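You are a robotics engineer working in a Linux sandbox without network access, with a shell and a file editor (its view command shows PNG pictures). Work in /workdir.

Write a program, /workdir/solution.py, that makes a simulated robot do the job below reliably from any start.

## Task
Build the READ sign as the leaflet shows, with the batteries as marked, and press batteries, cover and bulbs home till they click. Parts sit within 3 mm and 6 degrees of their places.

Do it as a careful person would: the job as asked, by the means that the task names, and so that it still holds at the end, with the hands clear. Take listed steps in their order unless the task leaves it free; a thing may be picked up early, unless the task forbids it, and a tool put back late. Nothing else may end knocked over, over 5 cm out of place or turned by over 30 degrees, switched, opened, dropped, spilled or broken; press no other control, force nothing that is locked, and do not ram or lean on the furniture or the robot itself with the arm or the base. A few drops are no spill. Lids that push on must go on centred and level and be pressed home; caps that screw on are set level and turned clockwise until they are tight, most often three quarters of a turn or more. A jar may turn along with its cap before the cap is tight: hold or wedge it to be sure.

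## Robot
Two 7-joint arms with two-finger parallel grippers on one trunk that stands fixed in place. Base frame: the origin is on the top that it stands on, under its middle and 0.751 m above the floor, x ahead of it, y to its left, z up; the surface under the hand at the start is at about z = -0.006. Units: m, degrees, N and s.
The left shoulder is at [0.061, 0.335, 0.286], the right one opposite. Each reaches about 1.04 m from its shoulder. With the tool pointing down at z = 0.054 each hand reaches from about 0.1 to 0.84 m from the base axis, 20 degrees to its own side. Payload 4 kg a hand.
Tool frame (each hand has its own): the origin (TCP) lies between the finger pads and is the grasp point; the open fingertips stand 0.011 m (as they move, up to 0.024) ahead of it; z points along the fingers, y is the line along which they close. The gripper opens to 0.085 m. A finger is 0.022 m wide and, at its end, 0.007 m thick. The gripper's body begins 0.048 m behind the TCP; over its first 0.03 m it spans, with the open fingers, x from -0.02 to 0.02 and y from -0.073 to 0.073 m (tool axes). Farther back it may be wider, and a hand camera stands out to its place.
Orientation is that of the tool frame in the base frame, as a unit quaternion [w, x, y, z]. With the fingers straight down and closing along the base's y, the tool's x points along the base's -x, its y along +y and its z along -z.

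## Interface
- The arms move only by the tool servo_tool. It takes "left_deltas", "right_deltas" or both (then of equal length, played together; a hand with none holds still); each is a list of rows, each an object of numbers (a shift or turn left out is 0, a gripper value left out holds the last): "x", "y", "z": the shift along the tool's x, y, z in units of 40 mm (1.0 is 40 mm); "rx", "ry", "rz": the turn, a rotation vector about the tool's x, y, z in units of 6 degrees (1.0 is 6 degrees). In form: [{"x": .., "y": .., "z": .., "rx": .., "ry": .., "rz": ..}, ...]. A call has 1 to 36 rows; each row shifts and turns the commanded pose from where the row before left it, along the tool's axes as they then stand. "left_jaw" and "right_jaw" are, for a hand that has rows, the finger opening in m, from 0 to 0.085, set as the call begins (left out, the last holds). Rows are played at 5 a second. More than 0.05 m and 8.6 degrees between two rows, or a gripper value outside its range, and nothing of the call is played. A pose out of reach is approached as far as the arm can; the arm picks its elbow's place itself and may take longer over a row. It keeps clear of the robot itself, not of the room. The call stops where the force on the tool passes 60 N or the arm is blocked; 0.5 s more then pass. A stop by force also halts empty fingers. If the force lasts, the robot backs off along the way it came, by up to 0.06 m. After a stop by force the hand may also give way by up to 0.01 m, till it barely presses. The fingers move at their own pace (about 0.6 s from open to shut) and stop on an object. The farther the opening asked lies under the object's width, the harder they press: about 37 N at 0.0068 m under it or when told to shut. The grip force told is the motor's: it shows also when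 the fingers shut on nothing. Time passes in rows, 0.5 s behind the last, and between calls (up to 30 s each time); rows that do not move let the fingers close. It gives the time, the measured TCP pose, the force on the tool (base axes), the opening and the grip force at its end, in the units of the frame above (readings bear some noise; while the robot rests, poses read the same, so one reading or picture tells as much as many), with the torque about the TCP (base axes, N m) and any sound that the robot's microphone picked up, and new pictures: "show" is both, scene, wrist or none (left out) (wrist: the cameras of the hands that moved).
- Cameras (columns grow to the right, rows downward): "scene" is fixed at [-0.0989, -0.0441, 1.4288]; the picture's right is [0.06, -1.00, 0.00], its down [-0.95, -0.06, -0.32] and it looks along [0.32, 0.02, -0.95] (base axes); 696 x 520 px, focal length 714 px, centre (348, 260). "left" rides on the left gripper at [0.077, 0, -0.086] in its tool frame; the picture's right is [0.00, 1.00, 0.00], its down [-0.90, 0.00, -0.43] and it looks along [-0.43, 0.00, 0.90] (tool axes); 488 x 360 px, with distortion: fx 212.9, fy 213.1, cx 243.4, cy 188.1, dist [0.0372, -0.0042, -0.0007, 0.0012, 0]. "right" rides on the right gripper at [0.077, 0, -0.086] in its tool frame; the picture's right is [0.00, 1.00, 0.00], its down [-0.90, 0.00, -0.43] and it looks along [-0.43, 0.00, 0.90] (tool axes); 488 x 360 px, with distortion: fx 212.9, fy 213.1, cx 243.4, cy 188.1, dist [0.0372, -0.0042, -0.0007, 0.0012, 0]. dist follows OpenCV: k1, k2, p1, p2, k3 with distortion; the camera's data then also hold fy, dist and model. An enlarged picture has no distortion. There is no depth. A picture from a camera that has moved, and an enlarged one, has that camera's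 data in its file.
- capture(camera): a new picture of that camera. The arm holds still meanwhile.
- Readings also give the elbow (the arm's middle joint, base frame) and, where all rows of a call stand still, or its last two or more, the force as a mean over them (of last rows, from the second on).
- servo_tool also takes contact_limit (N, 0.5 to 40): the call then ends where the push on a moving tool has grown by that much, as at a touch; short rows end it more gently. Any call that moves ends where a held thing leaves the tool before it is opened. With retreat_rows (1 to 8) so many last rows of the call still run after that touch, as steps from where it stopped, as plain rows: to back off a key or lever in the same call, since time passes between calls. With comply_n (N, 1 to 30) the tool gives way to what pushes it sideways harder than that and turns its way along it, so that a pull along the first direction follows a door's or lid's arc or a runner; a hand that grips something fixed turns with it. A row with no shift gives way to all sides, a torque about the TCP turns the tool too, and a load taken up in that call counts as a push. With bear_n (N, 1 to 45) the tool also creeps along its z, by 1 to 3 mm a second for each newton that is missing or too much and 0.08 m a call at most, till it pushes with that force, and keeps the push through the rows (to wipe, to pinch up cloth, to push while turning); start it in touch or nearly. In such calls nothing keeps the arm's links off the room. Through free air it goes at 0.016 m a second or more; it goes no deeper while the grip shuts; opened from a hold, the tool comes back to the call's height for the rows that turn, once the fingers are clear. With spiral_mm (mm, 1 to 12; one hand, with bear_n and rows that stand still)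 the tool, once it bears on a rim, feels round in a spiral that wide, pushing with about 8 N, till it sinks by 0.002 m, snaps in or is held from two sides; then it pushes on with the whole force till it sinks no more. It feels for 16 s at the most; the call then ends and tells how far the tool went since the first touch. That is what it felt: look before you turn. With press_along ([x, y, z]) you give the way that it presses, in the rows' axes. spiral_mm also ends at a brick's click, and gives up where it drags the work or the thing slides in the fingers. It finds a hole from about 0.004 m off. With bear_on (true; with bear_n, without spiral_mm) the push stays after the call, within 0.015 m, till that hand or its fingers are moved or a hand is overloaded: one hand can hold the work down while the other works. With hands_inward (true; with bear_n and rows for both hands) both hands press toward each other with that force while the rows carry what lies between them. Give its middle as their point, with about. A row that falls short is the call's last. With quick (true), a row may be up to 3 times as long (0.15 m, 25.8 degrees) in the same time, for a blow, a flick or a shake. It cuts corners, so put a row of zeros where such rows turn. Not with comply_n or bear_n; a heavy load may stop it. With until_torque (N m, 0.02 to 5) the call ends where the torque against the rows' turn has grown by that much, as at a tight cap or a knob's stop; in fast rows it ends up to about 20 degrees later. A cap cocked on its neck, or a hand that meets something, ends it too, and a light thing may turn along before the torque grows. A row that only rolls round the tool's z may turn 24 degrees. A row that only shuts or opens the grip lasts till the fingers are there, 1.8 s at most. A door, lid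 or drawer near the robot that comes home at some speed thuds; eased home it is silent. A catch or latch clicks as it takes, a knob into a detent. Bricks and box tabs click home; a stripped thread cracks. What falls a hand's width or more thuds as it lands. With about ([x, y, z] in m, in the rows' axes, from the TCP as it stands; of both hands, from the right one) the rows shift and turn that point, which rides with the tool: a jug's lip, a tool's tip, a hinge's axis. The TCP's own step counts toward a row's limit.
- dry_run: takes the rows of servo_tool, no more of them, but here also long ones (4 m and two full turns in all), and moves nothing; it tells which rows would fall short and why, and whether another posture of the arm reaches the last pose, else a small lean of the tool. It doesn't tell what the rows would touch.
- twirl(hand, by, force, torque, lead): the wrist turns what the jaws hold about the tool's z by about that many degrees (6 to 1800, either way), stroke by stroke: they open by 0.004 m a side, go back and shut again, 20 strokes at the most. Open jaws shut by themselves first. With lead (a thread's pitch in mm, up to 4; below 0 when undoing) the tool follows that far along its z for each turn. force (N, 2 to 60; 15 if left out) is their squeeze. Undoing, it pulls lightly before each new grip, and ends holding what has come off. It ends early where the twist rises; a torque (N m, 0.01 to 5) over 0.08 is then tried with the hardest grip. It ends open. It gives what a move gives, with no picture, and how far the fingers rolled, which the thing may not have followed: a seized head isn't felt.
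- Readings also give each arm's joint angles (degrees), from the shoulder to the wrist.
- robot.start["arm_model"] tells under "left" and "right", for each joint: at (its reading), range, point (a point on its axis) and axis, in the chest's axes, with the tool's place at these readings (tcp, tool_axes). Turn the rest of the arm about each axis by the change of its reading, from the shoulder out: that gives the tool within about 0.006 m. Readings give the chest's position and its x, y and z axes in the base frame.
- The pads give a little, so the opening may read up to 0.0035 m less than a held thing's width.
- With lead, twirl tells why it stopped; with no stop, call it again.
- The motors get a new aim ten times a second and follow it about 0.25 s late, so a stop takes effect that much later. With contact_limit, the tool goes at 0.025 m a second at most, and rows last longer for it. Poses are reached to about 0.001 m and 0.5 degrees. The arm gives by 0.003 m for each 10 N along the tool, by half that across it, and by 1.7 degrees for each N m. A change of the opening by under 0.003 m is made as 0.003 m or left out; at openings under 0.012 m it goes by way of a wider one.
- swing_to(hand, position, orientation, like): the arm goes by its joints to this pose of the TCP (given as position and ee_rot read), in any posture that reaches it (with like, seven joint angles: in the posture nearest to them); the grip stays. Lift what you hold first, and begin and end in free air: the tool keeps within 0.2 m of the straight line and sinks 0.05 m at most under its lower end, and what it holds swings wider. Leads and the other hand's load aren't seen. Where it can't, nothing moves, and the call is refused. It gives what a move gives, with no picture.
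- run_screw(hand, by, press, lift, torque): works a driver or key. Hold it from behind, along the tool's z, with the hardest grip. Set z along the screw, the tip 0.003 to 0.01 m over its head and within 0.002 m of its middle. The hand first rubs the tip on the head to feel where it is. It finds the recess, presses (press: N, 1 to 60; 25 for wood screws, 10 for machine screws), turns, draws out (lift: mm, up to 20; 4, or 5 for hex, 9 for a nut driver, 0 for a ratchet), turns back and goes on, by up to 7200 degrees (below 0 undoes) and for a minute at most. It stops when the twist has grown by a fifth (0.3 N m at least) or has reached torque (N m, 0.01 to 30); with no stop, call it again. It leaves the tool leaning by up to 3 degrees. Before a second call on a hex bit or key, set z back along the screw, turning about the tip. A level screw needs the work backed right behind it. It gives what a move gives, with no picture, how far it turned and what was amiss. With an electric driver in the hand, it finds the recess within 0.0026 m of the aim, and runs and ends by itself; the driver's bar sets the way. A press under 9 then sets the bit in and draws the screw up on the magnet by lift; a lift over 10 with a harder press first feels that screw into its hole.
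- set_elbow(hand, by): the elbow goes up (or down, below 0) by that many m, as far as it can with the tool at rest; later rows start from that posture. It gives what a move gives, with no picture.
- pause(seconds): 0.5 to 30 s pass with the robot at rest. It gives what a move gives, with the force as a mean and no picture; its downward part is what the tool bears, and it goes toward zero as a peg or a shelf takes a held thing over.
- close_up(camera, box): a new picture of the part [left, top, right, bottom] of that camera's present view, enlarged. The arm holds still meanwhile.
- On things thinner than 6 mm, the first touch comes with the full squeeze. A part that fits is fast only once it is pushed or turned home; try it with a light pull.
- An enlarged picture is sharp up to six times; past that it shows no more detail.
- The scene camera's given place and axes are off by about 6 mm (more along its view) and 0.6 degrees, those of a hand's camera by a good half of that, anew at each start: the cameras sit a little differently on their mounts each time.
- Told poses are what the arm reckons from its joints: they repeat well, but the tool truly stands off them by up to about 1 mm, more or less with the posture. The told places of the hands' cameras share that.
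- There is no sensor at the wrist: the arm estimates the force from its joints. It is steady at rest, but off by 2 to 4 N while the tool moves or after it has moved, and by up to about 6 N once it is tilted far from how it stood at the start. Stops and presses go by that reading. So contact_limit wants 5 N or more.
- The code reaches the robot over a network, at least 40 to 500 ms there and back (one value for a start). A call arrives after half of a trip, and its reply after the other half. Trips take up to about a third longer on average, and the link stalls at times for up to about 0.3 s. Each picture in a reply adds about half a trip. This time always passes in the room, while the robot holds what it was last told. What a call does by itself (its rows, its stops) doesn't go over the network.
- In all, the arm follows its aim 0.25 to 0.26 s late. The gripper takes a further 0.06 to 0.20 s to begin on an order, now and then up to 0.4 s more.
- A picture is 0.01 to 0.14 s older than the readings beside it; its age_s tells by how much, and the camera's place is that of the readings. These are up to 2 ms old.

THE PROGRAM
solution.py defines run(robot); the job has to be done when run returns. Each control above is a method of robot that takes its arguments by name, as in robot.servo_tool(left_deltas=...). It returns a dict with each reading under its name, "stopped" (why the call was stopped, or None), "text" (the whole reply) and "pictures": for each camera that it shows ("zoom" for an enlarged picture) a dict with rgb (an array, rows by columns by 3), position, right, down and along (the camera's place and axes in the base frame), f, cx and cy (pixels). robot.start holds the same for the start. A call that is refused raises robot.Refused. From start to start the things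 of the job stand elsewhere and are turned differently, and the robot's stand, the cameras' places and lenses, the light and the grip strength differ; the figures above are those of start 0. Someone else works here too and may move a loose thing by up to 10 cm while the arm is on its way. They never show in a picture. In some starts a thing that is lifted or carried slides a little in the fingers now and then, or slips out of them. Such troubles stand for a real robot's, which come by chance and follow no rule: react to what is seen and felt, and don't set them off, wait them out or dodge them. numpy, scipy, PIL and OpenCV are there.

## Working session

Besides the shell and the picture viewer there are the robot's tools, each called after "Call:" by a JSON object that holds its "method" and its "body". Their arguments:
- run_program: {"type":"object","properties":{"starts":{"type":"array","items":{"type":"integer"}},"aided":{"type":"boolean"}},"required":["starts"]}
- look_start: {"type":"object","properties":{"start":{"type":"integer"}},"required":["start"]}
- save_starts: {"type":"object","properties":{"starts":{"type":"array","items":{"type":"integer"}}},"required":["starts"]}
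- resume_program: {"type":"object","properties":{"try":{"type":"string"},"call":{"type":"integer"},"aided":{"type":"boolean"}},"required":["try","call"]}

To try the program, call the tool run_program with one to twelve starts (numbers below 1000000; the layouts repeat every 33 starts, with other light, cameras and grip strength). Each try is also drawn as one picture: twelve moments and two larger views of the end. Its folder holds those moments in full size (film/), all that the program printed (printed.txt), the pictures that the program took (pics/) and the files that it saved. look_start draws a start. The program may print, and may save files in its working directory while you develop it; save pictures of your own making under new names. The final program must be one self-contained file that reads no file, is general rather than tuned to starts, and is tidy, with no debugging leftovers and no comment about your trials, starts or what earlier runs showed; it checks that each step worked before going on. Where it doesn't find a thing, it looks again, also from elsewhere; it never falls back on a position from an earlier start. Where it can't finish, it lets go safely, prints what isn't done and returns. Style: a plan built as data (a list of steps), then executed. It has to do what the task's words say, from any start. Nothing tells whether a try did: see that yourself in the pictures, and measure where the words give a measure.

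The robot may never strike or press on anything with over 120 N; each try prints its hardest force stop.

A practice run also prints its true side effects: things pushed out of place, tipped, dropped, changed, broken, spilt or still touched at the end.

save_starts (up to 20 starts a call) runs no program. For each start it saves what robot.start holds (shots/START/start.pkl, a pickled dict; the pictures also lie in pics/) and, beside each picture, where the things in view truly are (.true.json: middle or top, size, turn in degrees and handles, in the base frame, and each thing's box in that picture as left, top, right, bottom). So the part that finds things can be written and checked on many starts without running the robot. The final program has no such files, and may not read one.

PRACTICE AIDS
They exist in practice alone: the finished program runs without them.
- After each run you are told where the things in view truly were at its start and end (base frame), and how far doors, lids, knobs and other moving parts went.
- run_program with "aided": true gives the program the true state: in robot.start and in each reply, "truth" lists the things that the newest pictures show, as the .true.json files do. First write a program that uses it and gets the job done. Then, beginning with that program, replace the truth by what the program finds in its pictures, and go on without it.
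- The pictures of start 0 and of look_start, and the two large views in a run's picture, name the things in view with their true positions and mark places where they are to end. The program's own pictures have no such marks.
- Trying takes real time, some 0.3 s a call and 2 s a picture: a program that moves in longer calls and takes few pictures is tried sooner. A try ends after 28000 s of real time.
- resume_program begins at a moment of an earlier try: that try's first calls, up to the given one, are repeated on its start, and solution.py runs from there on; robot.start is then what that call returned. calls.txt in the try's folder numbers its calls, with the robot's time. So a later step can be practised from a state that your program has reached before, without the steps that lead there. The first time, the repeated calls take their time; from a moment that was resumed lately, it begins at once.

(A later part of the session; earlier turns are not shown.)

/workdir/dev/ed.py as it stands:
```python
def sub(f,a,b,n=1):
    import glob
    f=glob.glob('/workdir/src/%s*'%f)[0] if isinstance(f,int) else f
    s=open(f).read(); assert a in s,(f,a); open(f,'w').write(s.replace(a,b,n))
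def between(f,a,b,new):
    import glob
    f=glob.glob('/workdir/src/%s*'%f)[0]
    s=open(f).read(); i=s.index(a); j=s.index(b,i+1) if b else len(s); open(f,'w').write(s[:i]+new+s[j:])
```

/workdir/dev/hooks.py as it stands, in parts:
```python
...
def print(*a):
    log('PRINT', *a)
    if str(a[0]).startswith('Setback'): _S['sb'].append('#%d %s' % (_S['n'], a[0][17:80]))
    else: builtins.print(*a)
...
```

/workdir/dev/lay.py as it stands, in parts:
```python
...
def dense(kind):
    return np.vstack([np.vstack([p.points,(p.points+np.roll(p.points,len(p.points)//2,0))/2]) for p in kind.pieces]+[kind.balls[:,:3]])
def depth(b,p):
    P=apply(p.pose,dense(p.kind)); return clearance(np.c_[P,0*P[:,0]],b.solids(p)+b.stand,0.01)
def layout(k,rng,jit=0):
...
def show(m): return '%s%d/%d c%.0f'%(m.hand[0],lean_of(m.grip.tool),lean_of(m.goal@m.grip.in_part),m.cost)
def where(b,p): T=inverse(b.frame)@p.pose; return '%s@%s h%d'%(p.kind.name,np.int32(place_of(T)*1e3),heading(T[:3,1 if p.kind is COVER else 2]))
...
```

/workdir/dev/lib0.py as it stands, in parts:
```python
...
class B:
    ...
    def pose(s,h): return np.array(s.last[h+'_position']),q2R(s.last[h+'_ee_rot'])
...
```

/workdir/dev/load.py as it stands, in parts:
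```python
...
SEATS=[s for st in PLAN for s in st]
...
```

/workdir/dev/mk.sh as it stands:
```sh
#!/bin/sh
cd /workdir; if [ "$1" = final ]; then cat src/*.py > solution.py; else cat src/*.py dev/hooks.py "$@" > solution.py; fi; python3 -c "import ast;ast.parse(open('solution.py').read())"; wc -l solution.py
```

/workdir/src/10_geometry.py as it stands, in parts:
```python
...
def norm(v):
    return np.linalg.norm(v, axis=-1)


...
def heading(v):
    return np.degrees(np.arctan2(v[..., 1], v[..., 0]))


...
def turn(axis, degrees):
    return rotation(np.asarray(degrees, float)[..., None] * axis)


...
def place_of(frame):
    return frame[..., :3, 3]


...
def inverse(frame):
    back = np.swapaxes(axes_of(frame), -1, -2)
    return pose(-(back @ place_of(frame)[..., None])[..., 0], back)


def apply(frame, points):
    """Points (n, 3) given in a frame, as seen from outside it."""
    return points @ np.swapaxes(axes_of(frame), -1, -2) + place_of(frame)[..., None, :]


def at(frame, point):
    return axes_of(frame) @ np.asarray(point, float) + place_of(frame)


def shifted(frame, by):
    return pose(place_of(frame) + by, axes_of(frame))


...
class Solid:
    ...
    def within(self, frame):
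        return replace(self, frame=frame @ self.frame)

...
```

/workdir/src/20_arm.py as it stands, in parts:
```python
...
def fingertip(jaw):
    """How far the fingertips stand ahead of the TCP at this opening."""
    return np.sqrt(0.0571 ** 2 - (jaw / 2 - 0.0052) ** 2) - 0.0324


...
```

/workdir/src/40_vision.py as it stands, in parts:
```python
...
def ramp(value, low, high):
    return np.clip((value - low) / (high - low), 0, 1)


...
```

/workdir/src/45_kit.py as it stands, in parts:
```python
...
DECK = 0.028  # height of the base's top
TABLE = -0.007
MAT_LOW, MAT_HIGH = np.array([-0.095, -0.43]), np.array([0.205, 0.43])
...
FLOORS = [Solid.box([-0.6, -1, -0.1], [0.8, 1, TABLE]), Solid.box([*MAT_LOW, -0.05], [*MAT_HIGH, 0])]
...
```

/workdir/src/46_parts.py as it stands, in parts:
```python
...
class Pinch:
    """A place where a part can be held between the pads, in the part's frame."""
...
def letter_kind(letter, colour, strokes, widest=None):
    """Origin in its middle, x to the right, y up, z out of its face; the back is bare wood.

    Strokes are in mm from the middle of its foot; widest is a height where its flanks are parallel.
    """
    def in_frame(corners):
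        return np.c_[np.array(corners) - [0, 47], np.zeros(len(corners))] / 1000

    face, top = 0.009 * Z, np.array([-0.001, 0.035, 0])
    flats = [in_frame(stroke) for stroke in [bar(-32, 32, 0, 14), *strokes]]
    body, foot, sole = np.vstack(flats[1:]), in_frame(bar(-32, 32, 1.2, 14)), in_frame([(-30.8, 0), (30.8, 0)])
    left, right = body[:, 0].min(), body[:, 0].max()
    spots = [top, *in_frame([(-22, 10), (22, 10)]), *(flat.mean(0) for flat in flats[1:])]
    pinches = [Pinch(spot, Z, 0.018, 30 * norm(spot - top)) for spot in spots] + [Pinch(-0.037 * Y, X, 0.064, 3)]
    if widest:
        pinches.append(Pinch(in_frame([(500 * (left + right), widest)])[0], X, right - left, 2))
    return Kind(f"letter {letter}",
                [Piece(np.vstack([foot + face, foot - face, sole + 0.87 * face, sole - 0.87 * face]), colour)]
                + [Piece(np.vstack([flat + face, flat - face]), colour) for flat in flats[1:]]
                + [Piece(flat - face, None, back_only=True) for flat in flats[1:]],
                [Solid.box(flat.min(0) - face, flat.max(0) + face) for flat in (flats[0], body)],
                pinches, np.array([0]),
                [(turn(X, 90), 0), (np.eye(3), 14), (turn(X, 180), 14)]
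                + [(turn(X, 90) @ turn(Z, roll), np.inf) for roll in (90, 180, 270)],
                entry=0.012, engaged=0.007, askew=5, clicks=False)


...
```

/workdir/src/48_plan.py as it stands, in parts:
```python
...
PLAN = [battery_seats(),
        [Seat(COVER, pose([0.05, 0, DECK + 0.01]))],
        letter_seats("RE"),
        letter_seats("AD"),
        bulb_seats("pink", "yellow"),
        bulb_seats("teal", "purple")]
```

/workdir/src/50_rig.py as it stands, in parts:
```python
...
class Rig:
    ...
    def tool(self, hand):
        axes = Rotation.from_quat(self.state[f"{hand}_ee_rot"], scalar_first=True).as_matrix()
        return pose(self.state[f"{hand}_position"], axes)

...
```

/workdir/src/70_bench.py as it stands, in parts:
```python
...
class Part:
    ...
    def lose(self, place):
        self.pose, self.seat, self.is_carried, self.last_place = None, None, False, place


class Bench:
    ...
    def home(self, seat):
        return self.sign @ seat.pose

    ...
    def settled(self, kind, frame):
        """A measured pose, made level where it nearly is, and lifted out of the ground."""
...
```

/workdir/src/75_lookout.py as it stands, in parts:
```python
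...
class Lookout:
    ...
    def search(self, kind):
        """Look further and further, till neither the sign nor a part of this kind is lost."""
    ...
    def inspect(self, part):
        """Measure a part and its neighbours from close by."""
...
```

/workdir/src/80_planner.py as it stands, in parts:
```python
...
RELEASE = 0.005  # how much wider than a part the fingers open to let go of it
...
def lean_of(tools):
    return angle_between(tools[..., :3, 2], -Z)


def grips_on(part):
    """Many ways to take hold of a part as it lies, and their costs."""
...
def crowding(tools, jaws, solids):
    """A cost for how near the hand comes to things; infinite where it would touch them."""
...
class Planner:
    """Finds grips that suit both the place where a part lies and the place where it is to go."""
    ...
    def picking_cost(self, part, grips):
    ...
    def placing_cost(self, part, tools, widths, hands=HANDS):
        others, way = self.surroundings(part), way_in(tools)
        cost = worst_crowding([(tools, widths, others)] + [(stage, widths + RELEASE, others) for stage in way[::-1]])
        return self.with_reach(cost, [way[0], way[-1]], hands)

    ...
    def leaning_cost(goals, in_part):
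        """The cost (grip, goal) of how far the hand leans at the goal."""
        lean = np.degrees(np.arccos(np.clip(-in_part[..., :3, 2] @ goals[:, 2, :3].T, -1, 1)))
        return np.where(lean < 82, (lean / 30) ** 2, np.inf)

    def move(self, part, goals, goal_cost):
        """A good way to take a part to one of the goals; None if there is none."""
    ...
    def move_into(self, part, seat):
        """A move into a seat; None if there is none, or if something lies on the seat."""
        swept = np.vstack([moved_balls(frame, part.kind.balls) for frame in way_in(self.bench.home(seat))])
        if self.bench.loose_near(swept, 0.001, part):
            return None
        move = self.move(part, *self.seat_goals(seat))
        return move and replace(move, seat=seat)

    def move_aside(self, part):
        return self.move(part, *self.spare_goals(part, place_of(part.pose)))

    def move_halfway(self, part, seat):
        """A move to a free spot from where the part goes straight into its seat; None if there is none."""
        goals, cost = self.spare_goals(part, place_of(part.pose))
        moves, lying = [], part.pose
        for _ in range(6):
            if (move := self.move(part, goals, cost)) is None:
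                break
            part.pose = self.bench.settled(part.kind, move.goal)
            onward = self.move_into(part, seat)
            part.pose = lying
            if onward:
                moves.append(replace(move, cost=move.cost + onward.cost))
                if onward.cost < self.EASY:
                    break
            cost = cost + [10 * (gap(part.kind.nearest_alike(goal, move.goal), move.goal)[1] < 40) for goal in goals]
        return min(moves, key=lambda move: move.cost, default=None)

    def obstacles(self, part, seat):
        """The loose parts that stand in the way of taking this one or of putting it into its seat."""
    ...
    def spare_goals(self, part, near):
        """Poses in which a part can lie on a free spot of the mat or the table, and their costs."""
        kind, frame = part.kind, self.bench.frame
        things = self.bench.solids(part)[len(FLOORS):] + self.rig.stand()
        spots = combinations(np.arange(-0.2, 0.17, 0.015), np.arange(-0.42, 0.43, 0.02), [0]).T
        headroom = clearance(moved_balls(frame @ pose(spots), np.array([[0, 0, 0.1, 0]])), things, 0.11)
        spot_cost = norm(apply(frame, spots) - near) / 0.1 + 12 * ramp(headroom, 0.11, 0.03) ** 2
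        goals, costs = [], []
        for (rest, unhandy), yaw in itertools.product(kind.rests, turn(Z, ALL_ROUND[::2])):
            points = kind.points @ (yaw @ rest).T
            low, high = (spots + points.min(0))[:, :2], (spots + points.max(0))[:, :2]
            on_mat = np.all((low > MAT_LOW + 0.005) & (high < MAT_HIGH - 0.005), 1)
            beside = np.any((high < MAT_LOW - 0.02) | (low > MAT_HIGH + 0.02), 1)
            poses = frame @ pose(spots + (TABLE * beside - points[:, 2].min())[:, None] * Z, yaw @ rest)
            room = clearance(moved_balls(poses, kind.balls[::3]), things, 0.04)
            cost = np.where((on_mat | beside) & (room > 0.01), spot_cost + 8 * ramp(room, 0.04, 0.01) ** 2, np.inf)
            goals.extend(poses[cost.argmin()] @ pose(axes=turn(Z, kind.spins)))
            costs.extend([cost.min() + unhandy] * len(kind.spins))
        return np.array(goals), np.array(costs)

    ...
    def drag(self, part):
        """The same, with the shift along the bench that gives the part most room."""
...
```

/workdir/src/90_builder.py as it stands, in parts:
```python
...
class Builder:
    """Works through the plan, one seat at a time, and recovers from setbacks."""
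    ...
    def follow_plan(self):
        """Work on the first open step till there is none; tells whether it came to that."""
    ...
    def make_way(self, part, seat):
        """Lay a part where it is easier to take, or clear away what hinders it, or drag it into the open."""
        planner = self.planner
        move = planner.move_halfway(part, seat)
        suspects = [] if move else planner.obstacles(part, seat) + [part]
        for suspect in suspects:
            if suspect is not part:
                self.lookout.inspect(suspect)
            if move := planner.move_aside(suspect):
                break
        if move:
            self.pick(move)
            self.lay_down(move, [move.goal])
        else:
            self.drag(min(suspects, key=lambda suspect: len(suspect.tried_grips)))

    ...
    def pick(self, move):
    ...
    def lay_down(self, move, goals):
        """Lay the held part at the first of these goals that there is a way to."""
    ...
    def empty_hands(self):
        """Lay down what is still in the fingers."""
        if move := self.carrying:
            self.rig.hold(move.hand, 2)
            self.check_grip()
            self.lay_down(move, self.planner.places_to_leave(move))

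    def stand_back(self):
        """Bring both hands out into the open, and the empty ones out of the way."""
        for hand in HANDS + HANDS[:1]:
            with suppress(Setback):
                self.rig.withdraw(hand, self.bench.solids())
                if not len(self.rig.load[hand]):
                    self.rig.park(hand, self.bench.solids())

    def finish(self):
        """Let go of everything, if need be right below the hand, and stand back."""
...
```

```bash
cd /workdir && export OMP_NUM_THREADS=1 && cat > /tmp/t2.py <<'E'
__name__='x'
exec(open('dev/lay.py').read())
rig,b=layout(20,np.random.default_rng(0)); pl=Planner(rig,b)
for s in SEATS[:7]:
    p=next(p for p in b.parts if p.kind is s.kind and not p.seat)
    if s.kind.name=='letter A': part,seat=p,s
    else: p.seat,p.pose=s,b.home(s)
for yaw in (1,91,181,271):
    part.pose=pose([.409,-.129,b.frame[2,3]+.009],turn(Z,yaw))
    goals,cost=pl.spare_goals(part,place_of(part.pose))
    if yaw==1:
        for g,c in zip(goals[:14],cost): print(np.int32(1e3*place_of(inverse(b.frame)@g)),int(heading(g[:3,0])),'%.1f'%c)
    m=pl.move(part,goals[:12],cost[:12]); print(yaw,'upright',m and show(m))
    m=pl.move_halfway(part,seat); print('halfway',m and (show(m),m.goal[2,:3]))
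    m=pl.move_into(part,seat); print('into',m and show(m))
    m=pl.move_aside(part); print('aside',m and (show(m),m.goal[2,:3],heading(m.goal[:3,0])))
E
python3 /tmp/t2.py
```

```text
[ 145 -119   47] 0 0.9
[ 145 -119   47] 30 0.8
[ 145 -119   47] 60 0.8
[ 145 -119   47] 90 0.8
[ 145 -119   47] 120 0.8
[ 145 -119   47] 150 0.8
[ 145 -119   47] -179 0.9
[ 145 -119   47] -149 0.8
[ 145 -119   46] -119 0.8
[ 145 -119   47] -89 0.8
[ 145 -119   47] -59 0.8
[ 145 -119   47] -29 0.8
[ 145 -119    9] 0 14.9
[-170 -139    1] 30 17.1
1 upright None
halfway None
into None
aside ('r0/0 c21', array([0., 0., 1.]), np.float64(0.5586331816579089))
91 upright None
halfway None
into None
aside ('r9/9 c23', array([0., 0., 1.]), np.float64(0.5586331816579089))
181 upright None
halfway None
into None
aside ('r0/0 c21', array([0., 0., 1.]), np.float64(0.5586331816579089))
271 upright None
halfway None
into None
aside ('r0/0 c21', array([0., 0., 1.]), np.float64(0.5586331816579089))
```

```bash
cd /workdir && export OMP_NUM_THREADS=1 && cat > /tmp/t3.py <<'E'
exec(open('/tmp/t2.py').read().split('for yaw in')[0])
for yaw in (1,91,181):
    part.pose=pose([.409,-.129,b.frame[2,3]+.009],turn(Z,yaw))
    grips,cost=grips_on(part); goals,gc=pl.spare_goals(part,place_of(part.pose)); goals=goals[:12]
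    lc=pl.leaning_cost(goals,grips.in_part).min(1); ok=np.isfinite(cost+lc); some=grips[ok]; pc=pl.picking_cost(part,some); f=np.isfinite(pc.min(0))
    print(yaw,len(cost),ok.sum(),'pickable',f.sum(),np.unique(np.int32(lean_of(some.tool[f]).round()),return_counts=True))
    s=some[f]
    fl=[x.within(b.frame) for x in FLOORS]; c=crowding(goals[0]@s.in_part,s.width,fl)+crowding(goals[0]@s.in_part,s.width+RELEASE,fl); k=np.isfinite(c)
    print('  floor ok',k.sum(),sorted({(int(round(lean_of(g.tool))),*np.int32(np.round(1e3*at(g.in_part,fingertip(g.width)*Z)))[1:].tolist()) for g in (s[i] for i in np.flatnonzero(k))}))
    s=s[k]
    if k.any(): print('  placing',[int(np.isfinite(pl.placing_cost(part,g@s.in_part,s.width)).sum()) for g in goals], 'seat',np.isfinite(pl.placing_cost(part,b.home(seat)@s.in_part,s.width)).sum())
E
python3 /tmp/t3.py
```

```text
1 7650 3600 pickable 286 (array([10, 20, 30, 40, 50], dtype=int32), array([132,  64,  48,  27,  15]))
  floor ok 0 []
91 7650 3600 pickable 179 (array([10, 20, 30, 40, 50], dtype=int32), array([67, 35, 53, 21,  3]))
  floor ok 0 []
181 7650 3600 pickable 285 (array([10, 20, 30, 40, 50], dtype=int32), array([131,  65,  48,  26,  15]))
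  floor ok 0 []
```

```bash
cd /workdir && export OMP_NUM_THREADS=1 && cat > dev/fallen.py <<'E'
__name__='x'
exec(open('dev/lay.py').read())
def where2(b,p): T=inverse(b.frame)@p.pose; return '%s@%s up%s h%d'%(p.kind.name,np.int32(place_of(T)*1e3),np.int32(np.round(T[2,:3])),heading(T[:3,0]))
def scene(k,name):
    rng=np.random.default_rng(k); rig,b=layout(k,rng); pl=Planner(rig,b)
    for s in SEATS:
        p=next((p for p in b.parts if p.kind is s.kind and not p.seat),None)
        if s.kind.name==name: break
        if p: p.seat,p.pose=s,b.home(s)
    if p is None: p=Part(s.kind); b.parts.append(p)
    while True:
        rests=[r for r,_ in p.kind.rests]; rest=rests[rng.choice([1,1,1,2,2,2,3,4,5])] if 'letter' in name else rests[rng.integers(len(rests))]
        if name=='letter A' and abs(rest[2,0])>.5: rest=rest@turn(Z,15*np.sign(rest[2,0]))
        T=pose([rng.uniform(-.17,.19),rng.uniform(-.42,.12),0],turn(Z,rng.uniform(0,360))@rest); P=apply(T,dense(p.kind))
        on=np.all(np.abs(T[:2,3])<[.07,.165])
        ground=DECK if on else np.where(np.all((P[:,:2]>MAT_LOW)&(P[:,:2]<MAT_HIGH),1),0,TABLE)
        T=shifted(T,-(P[:,2]-ground).min()*Z)
        for dz in (0,.008):
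            p.pose=b.settled(p.kind,b.frame@shifted(T,dz*Z))
            if depth(b,p)>-.0008: return rig,b,pl,p,s
if len(sys.argv)>2:
  for name in sys.argv[1].split(','):
   for k in eval(sys.argv[2]):
    rig,b,pl,p,seat=scene(k,name if len(name)>1 else 'letter '+name); txt=where2(b,p); t0=time.time()
    for i in range(7):
        m=pl.move_into(p,seat) or pl.move_halfway(p,seat) or next(filter(None,map(pl.move_aside,pl.obstacles(p,seat)+[p])),None); q,direct=m and m.part,m and m.seat
        if m is None:
            try: h,T,s=pl.drag(p)
            except Setback as e: txt+=' NONE '+str(e); break
            txt+=' DRAG%d'%heading(s); p.tried_grips.append(T); p.pose=shifted(p.pose,s/(1+p.kind.is_round)); continue
        txt+=' %s%s'%('' if direct else 'stage%s:'%np.int32(np.round(m.goal[2,:3])) if q is p else 'OTHER '+where(b,q),show(m))
        if direct: break
        q.tried_grips.append(m.grip.tool); q.pose=b.settled(q.kind,m.goal)
    else: txt+=' LOOP'
    print(k,'%.0fs'%(time.time()-t0),txt,flush=True)
E
cat > /tmp/e.py <<'E'
exec(open('dev/ed.py').read())
sub(46,'''    pinches = [Pinch(spot, Z, 0.018, 30 * norm(spot - top)) for spot in spots] + [Pinch(-0.037 * Y, X, 0.064, 3)]
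''','''    pinches = ([Pinch(spot, Z, 0.018, 30 * norm(spot - top)) for spot in spots] + [Pinch(-0.037 * Y, X, 0.064, 3)]
               + [Pinch(-0.032 * Y + z * Z, X, 0.064, 4) for z in (-0.003, 0.003)])
''')
sub(80,'''        goals, costs = [], []
        for (rest''','''        for tool in part.tried_grips:
            spot_cost += 2 * ramp(norm((apply(frame, spots) - place_of(tool))[:, :2]), 0.13, 0.07)
        goals, costs = [], []
        for (rest''')
E
python3 /tmp/e.py; python3 /tmp/t3.py; python3 /tmp/t2.py | tail -16; (timeout 500 python3 dev/fallen.py A "range(0,40,2)" > /tmp/f1 & timeout 500 python3 dev/fallen.py A "range(1,40,2)" > /tmp/f2; wait); cat /tmp/f1 /tmp/f2
```

```text
1 22950 10800 pickable 1005 (array([10, 20, 30, 40, 50, 60], dtype=int32), array([413, 260, 168, 106,  57,   1]))
  floor ok 70 [(30, -37, 2), (30, -35, -1), (30, -34, 0), (30, -31, -2), (40, -38, 1), (40, -37, 3), (40, -35, -1), (40, -34, 0), (50, -39, 6), (50, -38, 2), (50, -37, 3), (50, -35, 1), (60, -38, 7)]
  placing [53, 0, 0, 0, 0, 0, 88, 2, 6, 0, 13, 5] seat 0
91 22950 10800 pickable 657 (array([10, 20, 30, 40, 50], dtype=int32), array([210, 178, 175,  84,  10]))
  floor ok 31 [(30, -37, 2), (30, -35, -1), (30, -34, 0), (30, -31, -2), (40, -35, -1), (40, -34, 0), (50, -39, 6), (50, -38, 2), (50, -37, 3)]
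  placing [18, 0, 0, 0, 0, 0, 8, 0, 0, 0, 0, 0] seat 0
181 22950 10800 pickable 1001 (array([10, 20, 30, 40, 50, 60], dtype=int32), array([410, 261, 168, 104,  57,   1]))
  floor ok 68 [(30, -37, 2), (30, -35, -1), (30, -34, 0), (30, -31, -2), (40, -38, 1), (40, -37, 3), (40, -35, -1), (40, -34, 0), (50, -39, 6), (50, -38, 2), (50, -37, 3), (50, -35, 1), (60, -38, 7)]
  placing [51, 0, 0, 0, 0, 0, 88, 2, 6, 0, 13, 5] seat 0
1 upright r50/39 c15
halfway ('r50/39 c16', array([0., 1., 0.]))
into None
aside ('r50/39 c15', array([0., 1., 0.]), np.float64(0.5586331816579089))
91 upright r39/49 c22
halfway ('r39/49 c23', array([0., 1., 0.]))
into None
aside ('r39/49 c22', array([0., 1., 0.]), np.float64(0.5586331816579089))
181 upright r39/49 c15
halfway ('r39/49 c16', array([0., 1., 0.]))
into None
aside ('r39/49 c15', array([0., 1., 0.]), np.float64(-179.44136681834212))
271 upright None
halfway None
into None
aside ('r0/0 c21', array([0., 0., 1.]), np.float64(0.5586331816579089))
0 4s letter A@[ 125 -208   17] up[ 0  0 -1] h168 stage[0 1 0]:r29/60 c15 r0/0 c1
2 4s letter A@[  56 -303   17] up[ 0  0 -1] h20 stage[0 1 0]:r59/30 c16 r0/0 c1
4 3s letter A@[  53 -291   16] up[0 0 1] h-177 stage[0 1 0]:r59/30 c16 r29/29 c3
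6 5s letter A@[   5 -372   17] up[0 0 1] h63 stage[0 1 0]:l50/39 c22 l0/0 c1
8 132s letter A@[ -58 -254   47] up[ 0 -1  0] h101 OTHER letter D@[ -20 -245   47] h-179r19/19 c4 OTHER letter D@[-155 -159   40] h120l0/0 c2 OTHER letter D@[-170 -159   40] h-149l0/0 c4 OTHER letter D@[-170 -159   40] h-149l9/9 c4 stage[ 0  0 -1]:r39/50 c28 stage[0 1 0]:l29/60 c24 l0/0 c1
10 5s letter A@[ -68 -345   17] up[0 0 1] h-131 stage[0 1 0]:r50/39 c11 r9/9 c1
12 104s letter A@[-149 -414   40] up[ 0 -1  0] h-135 stage[0 0 1]:r70/19 c26 stage[0 0 1]:l0/0 c20 stage[0 0 1]:l0/0 c23 stage[0 0 1]:r19/19 c30 stage[0 1 0]:r39/49 c17 r0/0 c1
14 3s letter A@[  58 -254   17] up[ 0  0 -1] h177 stage[0 1 0]:r50/39 c20 r0/0 c1
16 4s letter A@[ -54 -129   37] up[0 0 1] h-53 stage[0 1 0]:l50/39 c14 r19/19 c2
18 4s letter A@[ -96 -259   29] up[-1  0  0] h25 stage[0 1 0]:l50/55 c36 l0/0 c1
20 4s letter A@[  49 -268   17] up[ 0  0 -1] h55 stage[0 1 0]:r29/60 c16 r0/0 c1
22 14s letter A@[  -6 -327   16] up[0 0 1] h-6 stage[0 1 0]:r29/59 c33 r19/19 c2
24 4s letter A@[  93 -331   17] up[ 0  0 -1] h120 stage[0 1 0]:r29/60 c24 r29/29 c3
26 23s letter A@[166 -54  46] up[ 0 -1  0] h46 stage[0 0 1]:r59/30 c26 stage[0 1 0]:r50/39 c16 r0/0 c1
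28 28s letter A@[ 119 -305   17] up[ 0  0 -1] h62 stage[ 0  0 -1]:r9/9 c23 stage[0 1 0]:r50/40 c16 r0/0 c1
30 4s letter A@[-38 -77  36] up[ 0  0 -1] h157 stage[0 1 0]:r40/50 c23 l0/0 c1
32 5s letter A@[ 113 -226   17] up[ 0  0 -1] h140 stage[0 1 0]:r30/59 c22 r0/0 c1
34 2s letter A@[100 -67  36] up[1 0 0] h75 l59/45 c20
1 5s letter A@[  69 -333   17] up[0 0 1] h159 stage[0 1 0]:r50/39 c14 r0/0 c1
3 5s letter A@[   3 -130   45] up[ 0  0 -1] h-81 stage[0 1 0]:l39/50 c17 l9/9 c2
5 92s letter A@[-139   64    9] up[ 0  0 -1] h-96 OTHER yellow bulb@[-113  138    5] h30l6/9 c4 OTHER yellow bulb@[-154  160    5] h180r0/0 c4 OTHER yellow bulb@[-200  220    5] h119r0/0 c5 stage[ 0  0 -1]:l0/0 c22 stage[0 1 0]:l29/60 c23 r9/9 c1
7 1s letter A@[147  -9  36] up[-1  0  0] h118 r70/35 c25
9 6s letter A@[-31 -44  64] up[1 0 0] h66 stage[0 1 0]:l39/65 c28 r9/9 c1
11 5s letter A@[ -33 -363   17] up[0 0 1] h140 stage[0 1 0]:r50/39 c12 r19/20 c1
13 173s letter A@[  21 -279   46] up[ 0 -1  0] h48 OTHER letter D@[ -20 -245   46] h-179r19/19 c3 OTHER letter D@[ -79 -239   46] h180r19/19 c2 OTHER letter D@[-154 -219   39] h180r19/19 c2 OTHER letter D@[-199 -199   39] h149l0/0 c4 OTHER letter D@[-199 -199   39] h149l9/9 c4 stage[ 0  0 -1]:r39/50 c28 stage[0 1 0]:l29/60 c16 LOOP
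15 1s letter A@[  -1 -201   36] up[-1  0  0] h156 r50/55 c29
17 4s letter A@[-20 -78  37] up[0 0 1] h-172 stage[0 1 0]:l29/59 c19 l0/0 c1
19 97s letter A@[-105 -145    9] up[ 0  0 -1] h-177 stage[ 0  0 -1]:l0/0 c24 stage[ 0  0 -1]:l0/0 c21 stage[ 0  0 -1]:l0/0 c23 stage[ 0  0 -1]:r9/9 c29 stage[0 1 0]:r39/50 c16 r0/0 c1
21 4s letter A@[ -29 -351   36] up[-1  0  0] h-29 stage[0 1 0]:l50/55 c28 l0/0 c1
23 4s letter A@[ -47 -153   37] up[ 0  0 -1] h-116 stage[0 1 0]:l39/50 c18 l0/0 c1
25 23s letter A@[ 164 -188    9] up[ 0  0 -1] h58 stage[ 0  0 -1]:r0/0 c21 stage[0 1 0]:r39/50 c17 r0/0 c1
27 19s letter A@[-111  -50   29] up[1 0 0] h-69 DRAG180 stage[0 1 0]:l29/74 c26 l0/0 c2
29 5s letter A@[127 -80   9] up[ 0  0 -1] h-47 stage[0 1 0]:r39/50 c19 r0/0 c1
31 4s letter A@[ -19 -131   36] up[ 0  0 -1] h-161 stage[0 1 0]:r59/30 c15 l0/0 c2
33 0s letter A@[ -61 -372   36] up[-1  0  0] h24 r70/35 c8
35 6s letter A@[-122   85   29] up[1 0 0] h-116 stage[0 1 0]:l50/54 c30 r0/0 c1
37 26s letter A@[ -87 -296   46] up[ 0 -1  0] h-89 stage[0 0 1]:r39/49 c27 stage[0 1 0]:r59/30 c16 r19/19 c2
39 1s letter A@[ -23 -361   44] up[1 0 0] h115 l50/54 c13
```

```bash
cd /workdir && export OMP_NUM_THREADS=1 && cat > /tmp/e.py <<'E'
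exec(open('dev/ed.py').read())
sub(80,'''    def move_halfway(self, part, seat):
        """A move to a free spot from where the part goes straight into its seat; None if there is none."""
        goals, cost''','''    def move_toward(self, part, seat, stops):
        """The first move of a way into a seat on which the part is laid down so many times; or None."""
        if not stops:
            return self.move_into(part, seat)
        goals, cost''')
sub(80,"            onward = self.move_into(part, seat)\n","            onward = self.move_toward(part, seat, stops - 1)\n")
sub(80,"if onward.cost < self.EASY:","if onward.cost < stops * self.EASY:")
sub(80,"spot_cost += 2 * ramp","spot_cost += 3 * ramp")
sub(90,"move = planner.move_halfway(part, seat)","move = planner.move_toward(part, seat, 1) or planner.move_toward(part, seat, 2)")
for f in ('dev/fallen.py','dev/lay.py'): sub(f,"pl.move_halfway(p,seat)","pl.move_toward(p,seat,1) or pl.move_toward(p,seat,2)")
E
python3 /tmp/e.py; (timeout 570 python3 dev/fallen.py A "[8,12,28,5,13,19,25]+list(range(40,60))" > /tmp/f1 & timeout 570 python3 dev/fallen.py R,E,D "range(100,120)" > /tmp/f2; wait); cat /tmp/f1 /tmp/f2 | awk '{n=gsub(/stage|OTHER|DRAG|NONE|LOOP/,"&"); if (n>1 || /NONE/) print; else k++} END{print k, "simple"}'
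```

```text
8 57s letter A@[ -58 -254   47] up[ 0 -1  0] h101 stage[0 0 1]:l59/29 c66 stage[0 1 0]:l50/39 c16 l0/0 c1
12 42s letter A@[-149 -414   40] up[ 0 -1  0] h-135 stage[0 0 1]:r59/29 c44 stage[0 1 0]:l39/49 c17 l0/0 c1
28 32s letter A@[ 119 -305   17] up[ 0  0 -1] h62 stage[ 0  0 -1]:r9/9 c39 stage[0 1 0]:r50/40 c16 r0/0 c1
5 32s letter A@[-139   64    9] up[ 0  0 -1] h-96 stage[ 0  0 -1]:r0/0 c42 stage[0 1 0]:r40/50 c21 r0/0 c1
13 63s letter A@[  21 -279   46] up[ 0 -1  0] h48 stage[ 0  0 -1]:r39/50 c47 stage[0 1 0]:r50/40 c15 l0/0 c1
19 45s letter A@[-105 -145    9] up[ 0  0 -1] h-177 stage[ 0  0 -1]:l0/0 c41 stage[0 1 0]:l39/50 c18 l0/0 c1
25 27s letter A@[ 164 -188    9] up[ 0  0 -1] h58 stage[ 0  0 -1]:r0/0 c37 stage[0 1 0]:r39/50 c17 r0/0 c1
41 25s letter A@[172 -44  47] up[ 0 -1  0] h57 stage[0 0 1]:r59/29 c43 stage[0 1 0]:l39/49 c17 r0/0 c1
43 25s letter A@[ 131 -114    9] up[0 0 1] h-66 stage[0 0 1]:r0/0 c38 stage[0 1 0]:r50/39 c18 r0/0 c1
44 39s letter A@[ -58 -160   75] up[ 0 -1  0] h-138 stage[0 0 1]:r59/29 c43 stage[0 1 0]:l50/39 c17 l0/0 c1
56 25s letter A@[ -75 -331    9] up[ 0  0 -1] h-177 stage[ 0  0 -1]:r39/39 c50 stage[0 1 0]:l39/50 c17 l0/0 c1
58 26s letter A@[166  56  47] up[ 0 -1  0] h-75 stage[ 0  0 -1]:l50/40 c44 stage[0 1 0]:r39/50 c16 r0/0 c1
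59 25s letter A@[ 176 -118    9] up[ 0  0 -1] h26 stage[ 0  0 -1]:r0/0 c38 stage[0 1 0]:r39/50 c18 l0/0 c1
116 28s letter R@[ 185 -103   31] up[-1  0  0] h-95 DRAG180 stage[0 1 0]:l29/60 c39 l0/0 c1
116 23s letter E@[ 185 -103   31] up[-1  0  0] h-95 DRAG180 stage[0 1 0]:l29/60 c39 l0/0 c1
103 37s letter D@[ 152 -128    9] up[ 0  0 -1] h133 stage[ 0  0 -1]:r0/0 c35 stage[0 1 0]:r29/60 c17 r19/19 c1
107 38s letter D@[133  11  17] up[ 0  0 -1] h75 stage[ 0  0 -1]:r0/0 c36 stage[0 1 0]:r39/50 c16 r9/9 c1
116 30s letter D@[ 185 -103   31] up[-1  0  0] h-95 DRAG180 stage[0 1 0]:r19/70 c33 r0/0 c1
69 simple
```

```bash
cd /workdir && export OMP_NUM_THREADS=1 && sed -i "s/else rests\[rng.integers(len(rests))\]/else rests[0 if 'bulb' in name else rng.integers(len(rests))]/" dev/fallen.py && (timeout 570 python3 dev/fallen.py cover "range(200,260)" > /tmp/f1 & timeout 570 python3 dev/fallen.py "battery,teal bulb" "range(300,350)" > /tmp/f2; wait); wc -l /tmp/f1 /tmp/f2; cat /tmp/f1 /tmp/f2 | awk '{n=gsub(/stage|OTHER|DRAG|NONE|LOOP/,"&"); if (n>1 || /NONE/) print; else k++} END{print k, "simple"}'; cat dev/x7.py | head -40
```

```text
   60 /tmp/f1
  100 /tmp/f2
  160 total
209 12s cover@[  37 -248   14] up[-1  0  0] h-32 OTHER letter A@[  84 -244   47] h179r0/0 c2 stage[0 1 0]:r29/59 c33 r50/39 c9
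236 15s cover@[  69 -206   17] up[ 0  0 -1] h156 OTHER letter A@[  84 -244   46] h179r0/0 c2 stage[0 1 0]:r39/50 c35 r50/39 c9
250 49s cover@[ 163 -220   14] up[-1  0  0] h-45 stage[ 0 -1  0]:r9/80 c58 stage[ 0 -1  0]:r9/9 c30 l39/49 c11
157 simple

def run(robot):
    np.set_printoptions(precision=0,suppress=True)
    st=dict(robot.start)
    st['pictures']={h:robot.capture(camera=h)['pictures'][h] for h in HANDS}
    class R:
        start=st; Refused=robot.Refused
        def __getattr__(s,n): return getattr(robot,n)
    rig=Rig(R()); h='right'; arm=rig.arms[h]; q0=rig.joints(h); T0=rig.tool(h)
    solids=[Solid.box([-1,-1,-.1],[1,1,.1]),Solid.box([.48,-1,-.1],[1,1,.6])]+rig.stand()
    rng=np.random.default_rng(1); Q=[np.array([5,39,-66,101,55,18,-30.]),np.array([-4,17,-64,117,-25,21,-89.])]
    while len(Q)<26:
        q=q0+rng.normal([10,-12,0,0,-40,50,0],[10,8,12,10,45,25,45]); T=arm.forward(np.linspace(q0,q,20))[2]; tr=place_of(T)
        if arm.slack(q).min()>5 and clearance(moved_balls(T,np.vstack([rig.body(h),[0,0,0,.09]])),solids).min()>.01 and norm(tr[:, None] - np.linspace(tr[0], tr[-1], 20)).min(1).max()<.15: Q.append(q)
    def tr(q):
        T=arm.forward(q)[2]; t=rig.state['time_s']
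        try: rig.swing(h,T,q)
        except robot.Refused as e: return 'REF'
        r='ok%d/%.1fs'%(np.abs(rig.joints(h)-q).max(),rig.state['time_s']-t)
        try: rig.swing(h,T0,q0)
        except robot.Refused:
            r+='-backREF'
            for x in np.linspace(q,q0,7)[1:]:
                with suppress(robot.Refused): rig.swing(h,arm.forward(x)[2],x)
        return r
    a=[tr(q) for q in Q]
    rig.hold(h,3,jaw=.06)
    b=[tr(q) for q in Q]
    for q,x,y in zip(Q,a,b):
        T=arm.forward(q)[2]; print(np.int32(q),'lean %d tilt %d turn %d'%(lean_of(T),angle_between(T[2,:3],T0[2,:3]),gap(T,T0)[1]),x,y)
```

```bash
cd /workdir && cat > dev/x9.py <<'E'

def _build(self):
    rng = np.random.default_rng(int(abs(self.bench.sign[0, 3]) * 1e6)); seats = {s.kind.name[-1]: s for st in PLAN for s in st}; wanted = []
    self.open_steps = lambda: [[s] for s in wanted if s not in [p.seat for p in self.bench.parts]]
    for letter in 'AA' + 'RED'[rng.integers(3)]:
        seat = seats[letter]; wanted[:] = [seat]
        for k in range(3):
            try:
                self.empty_hands(); self.lookout.search(seat.kind)
                part = next(p for p in self.bench.parts if p.kind is seat.kind); part.seat = None; part.tried_grips = []
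                self.lookout.inspect(part)
                if abs(part.pose[2, 2]) > .8: break
                goals, cost = self.planner.spare_goals(part, at(self.bench.frame, [rng.choice([-.15, .15]), rng.uniform(-.3, 0), 0]))
                flat = np.abs(goals[:, 2, 2]) > .9
                move = self.planner.move(part, goals[flat], cost[flat] + rng.uniform(0, 15, flat.sum())) or self.planner.move(part, goals, cost + rng.uniform(0, 3, len(cost)))
                self.pick(move); self.lay_down(move, [move.goal])
            except Setback as e:
                print('Setback with the set-up:', e); self.stand_back()
        if part.pose is not None:
            up = np.round(part.pose[2, :3]); part.tried_grips = []; n = _S['n']; part.lose(place_of(part.pose))
            builtins.print(letter, up, self.follow_plan(), _S['n'] - n, 'calls')
    self.finish()
Builder.build = _build
E
dev/mk.sh dev/x9.py
```

```text
2472 solution.py
```

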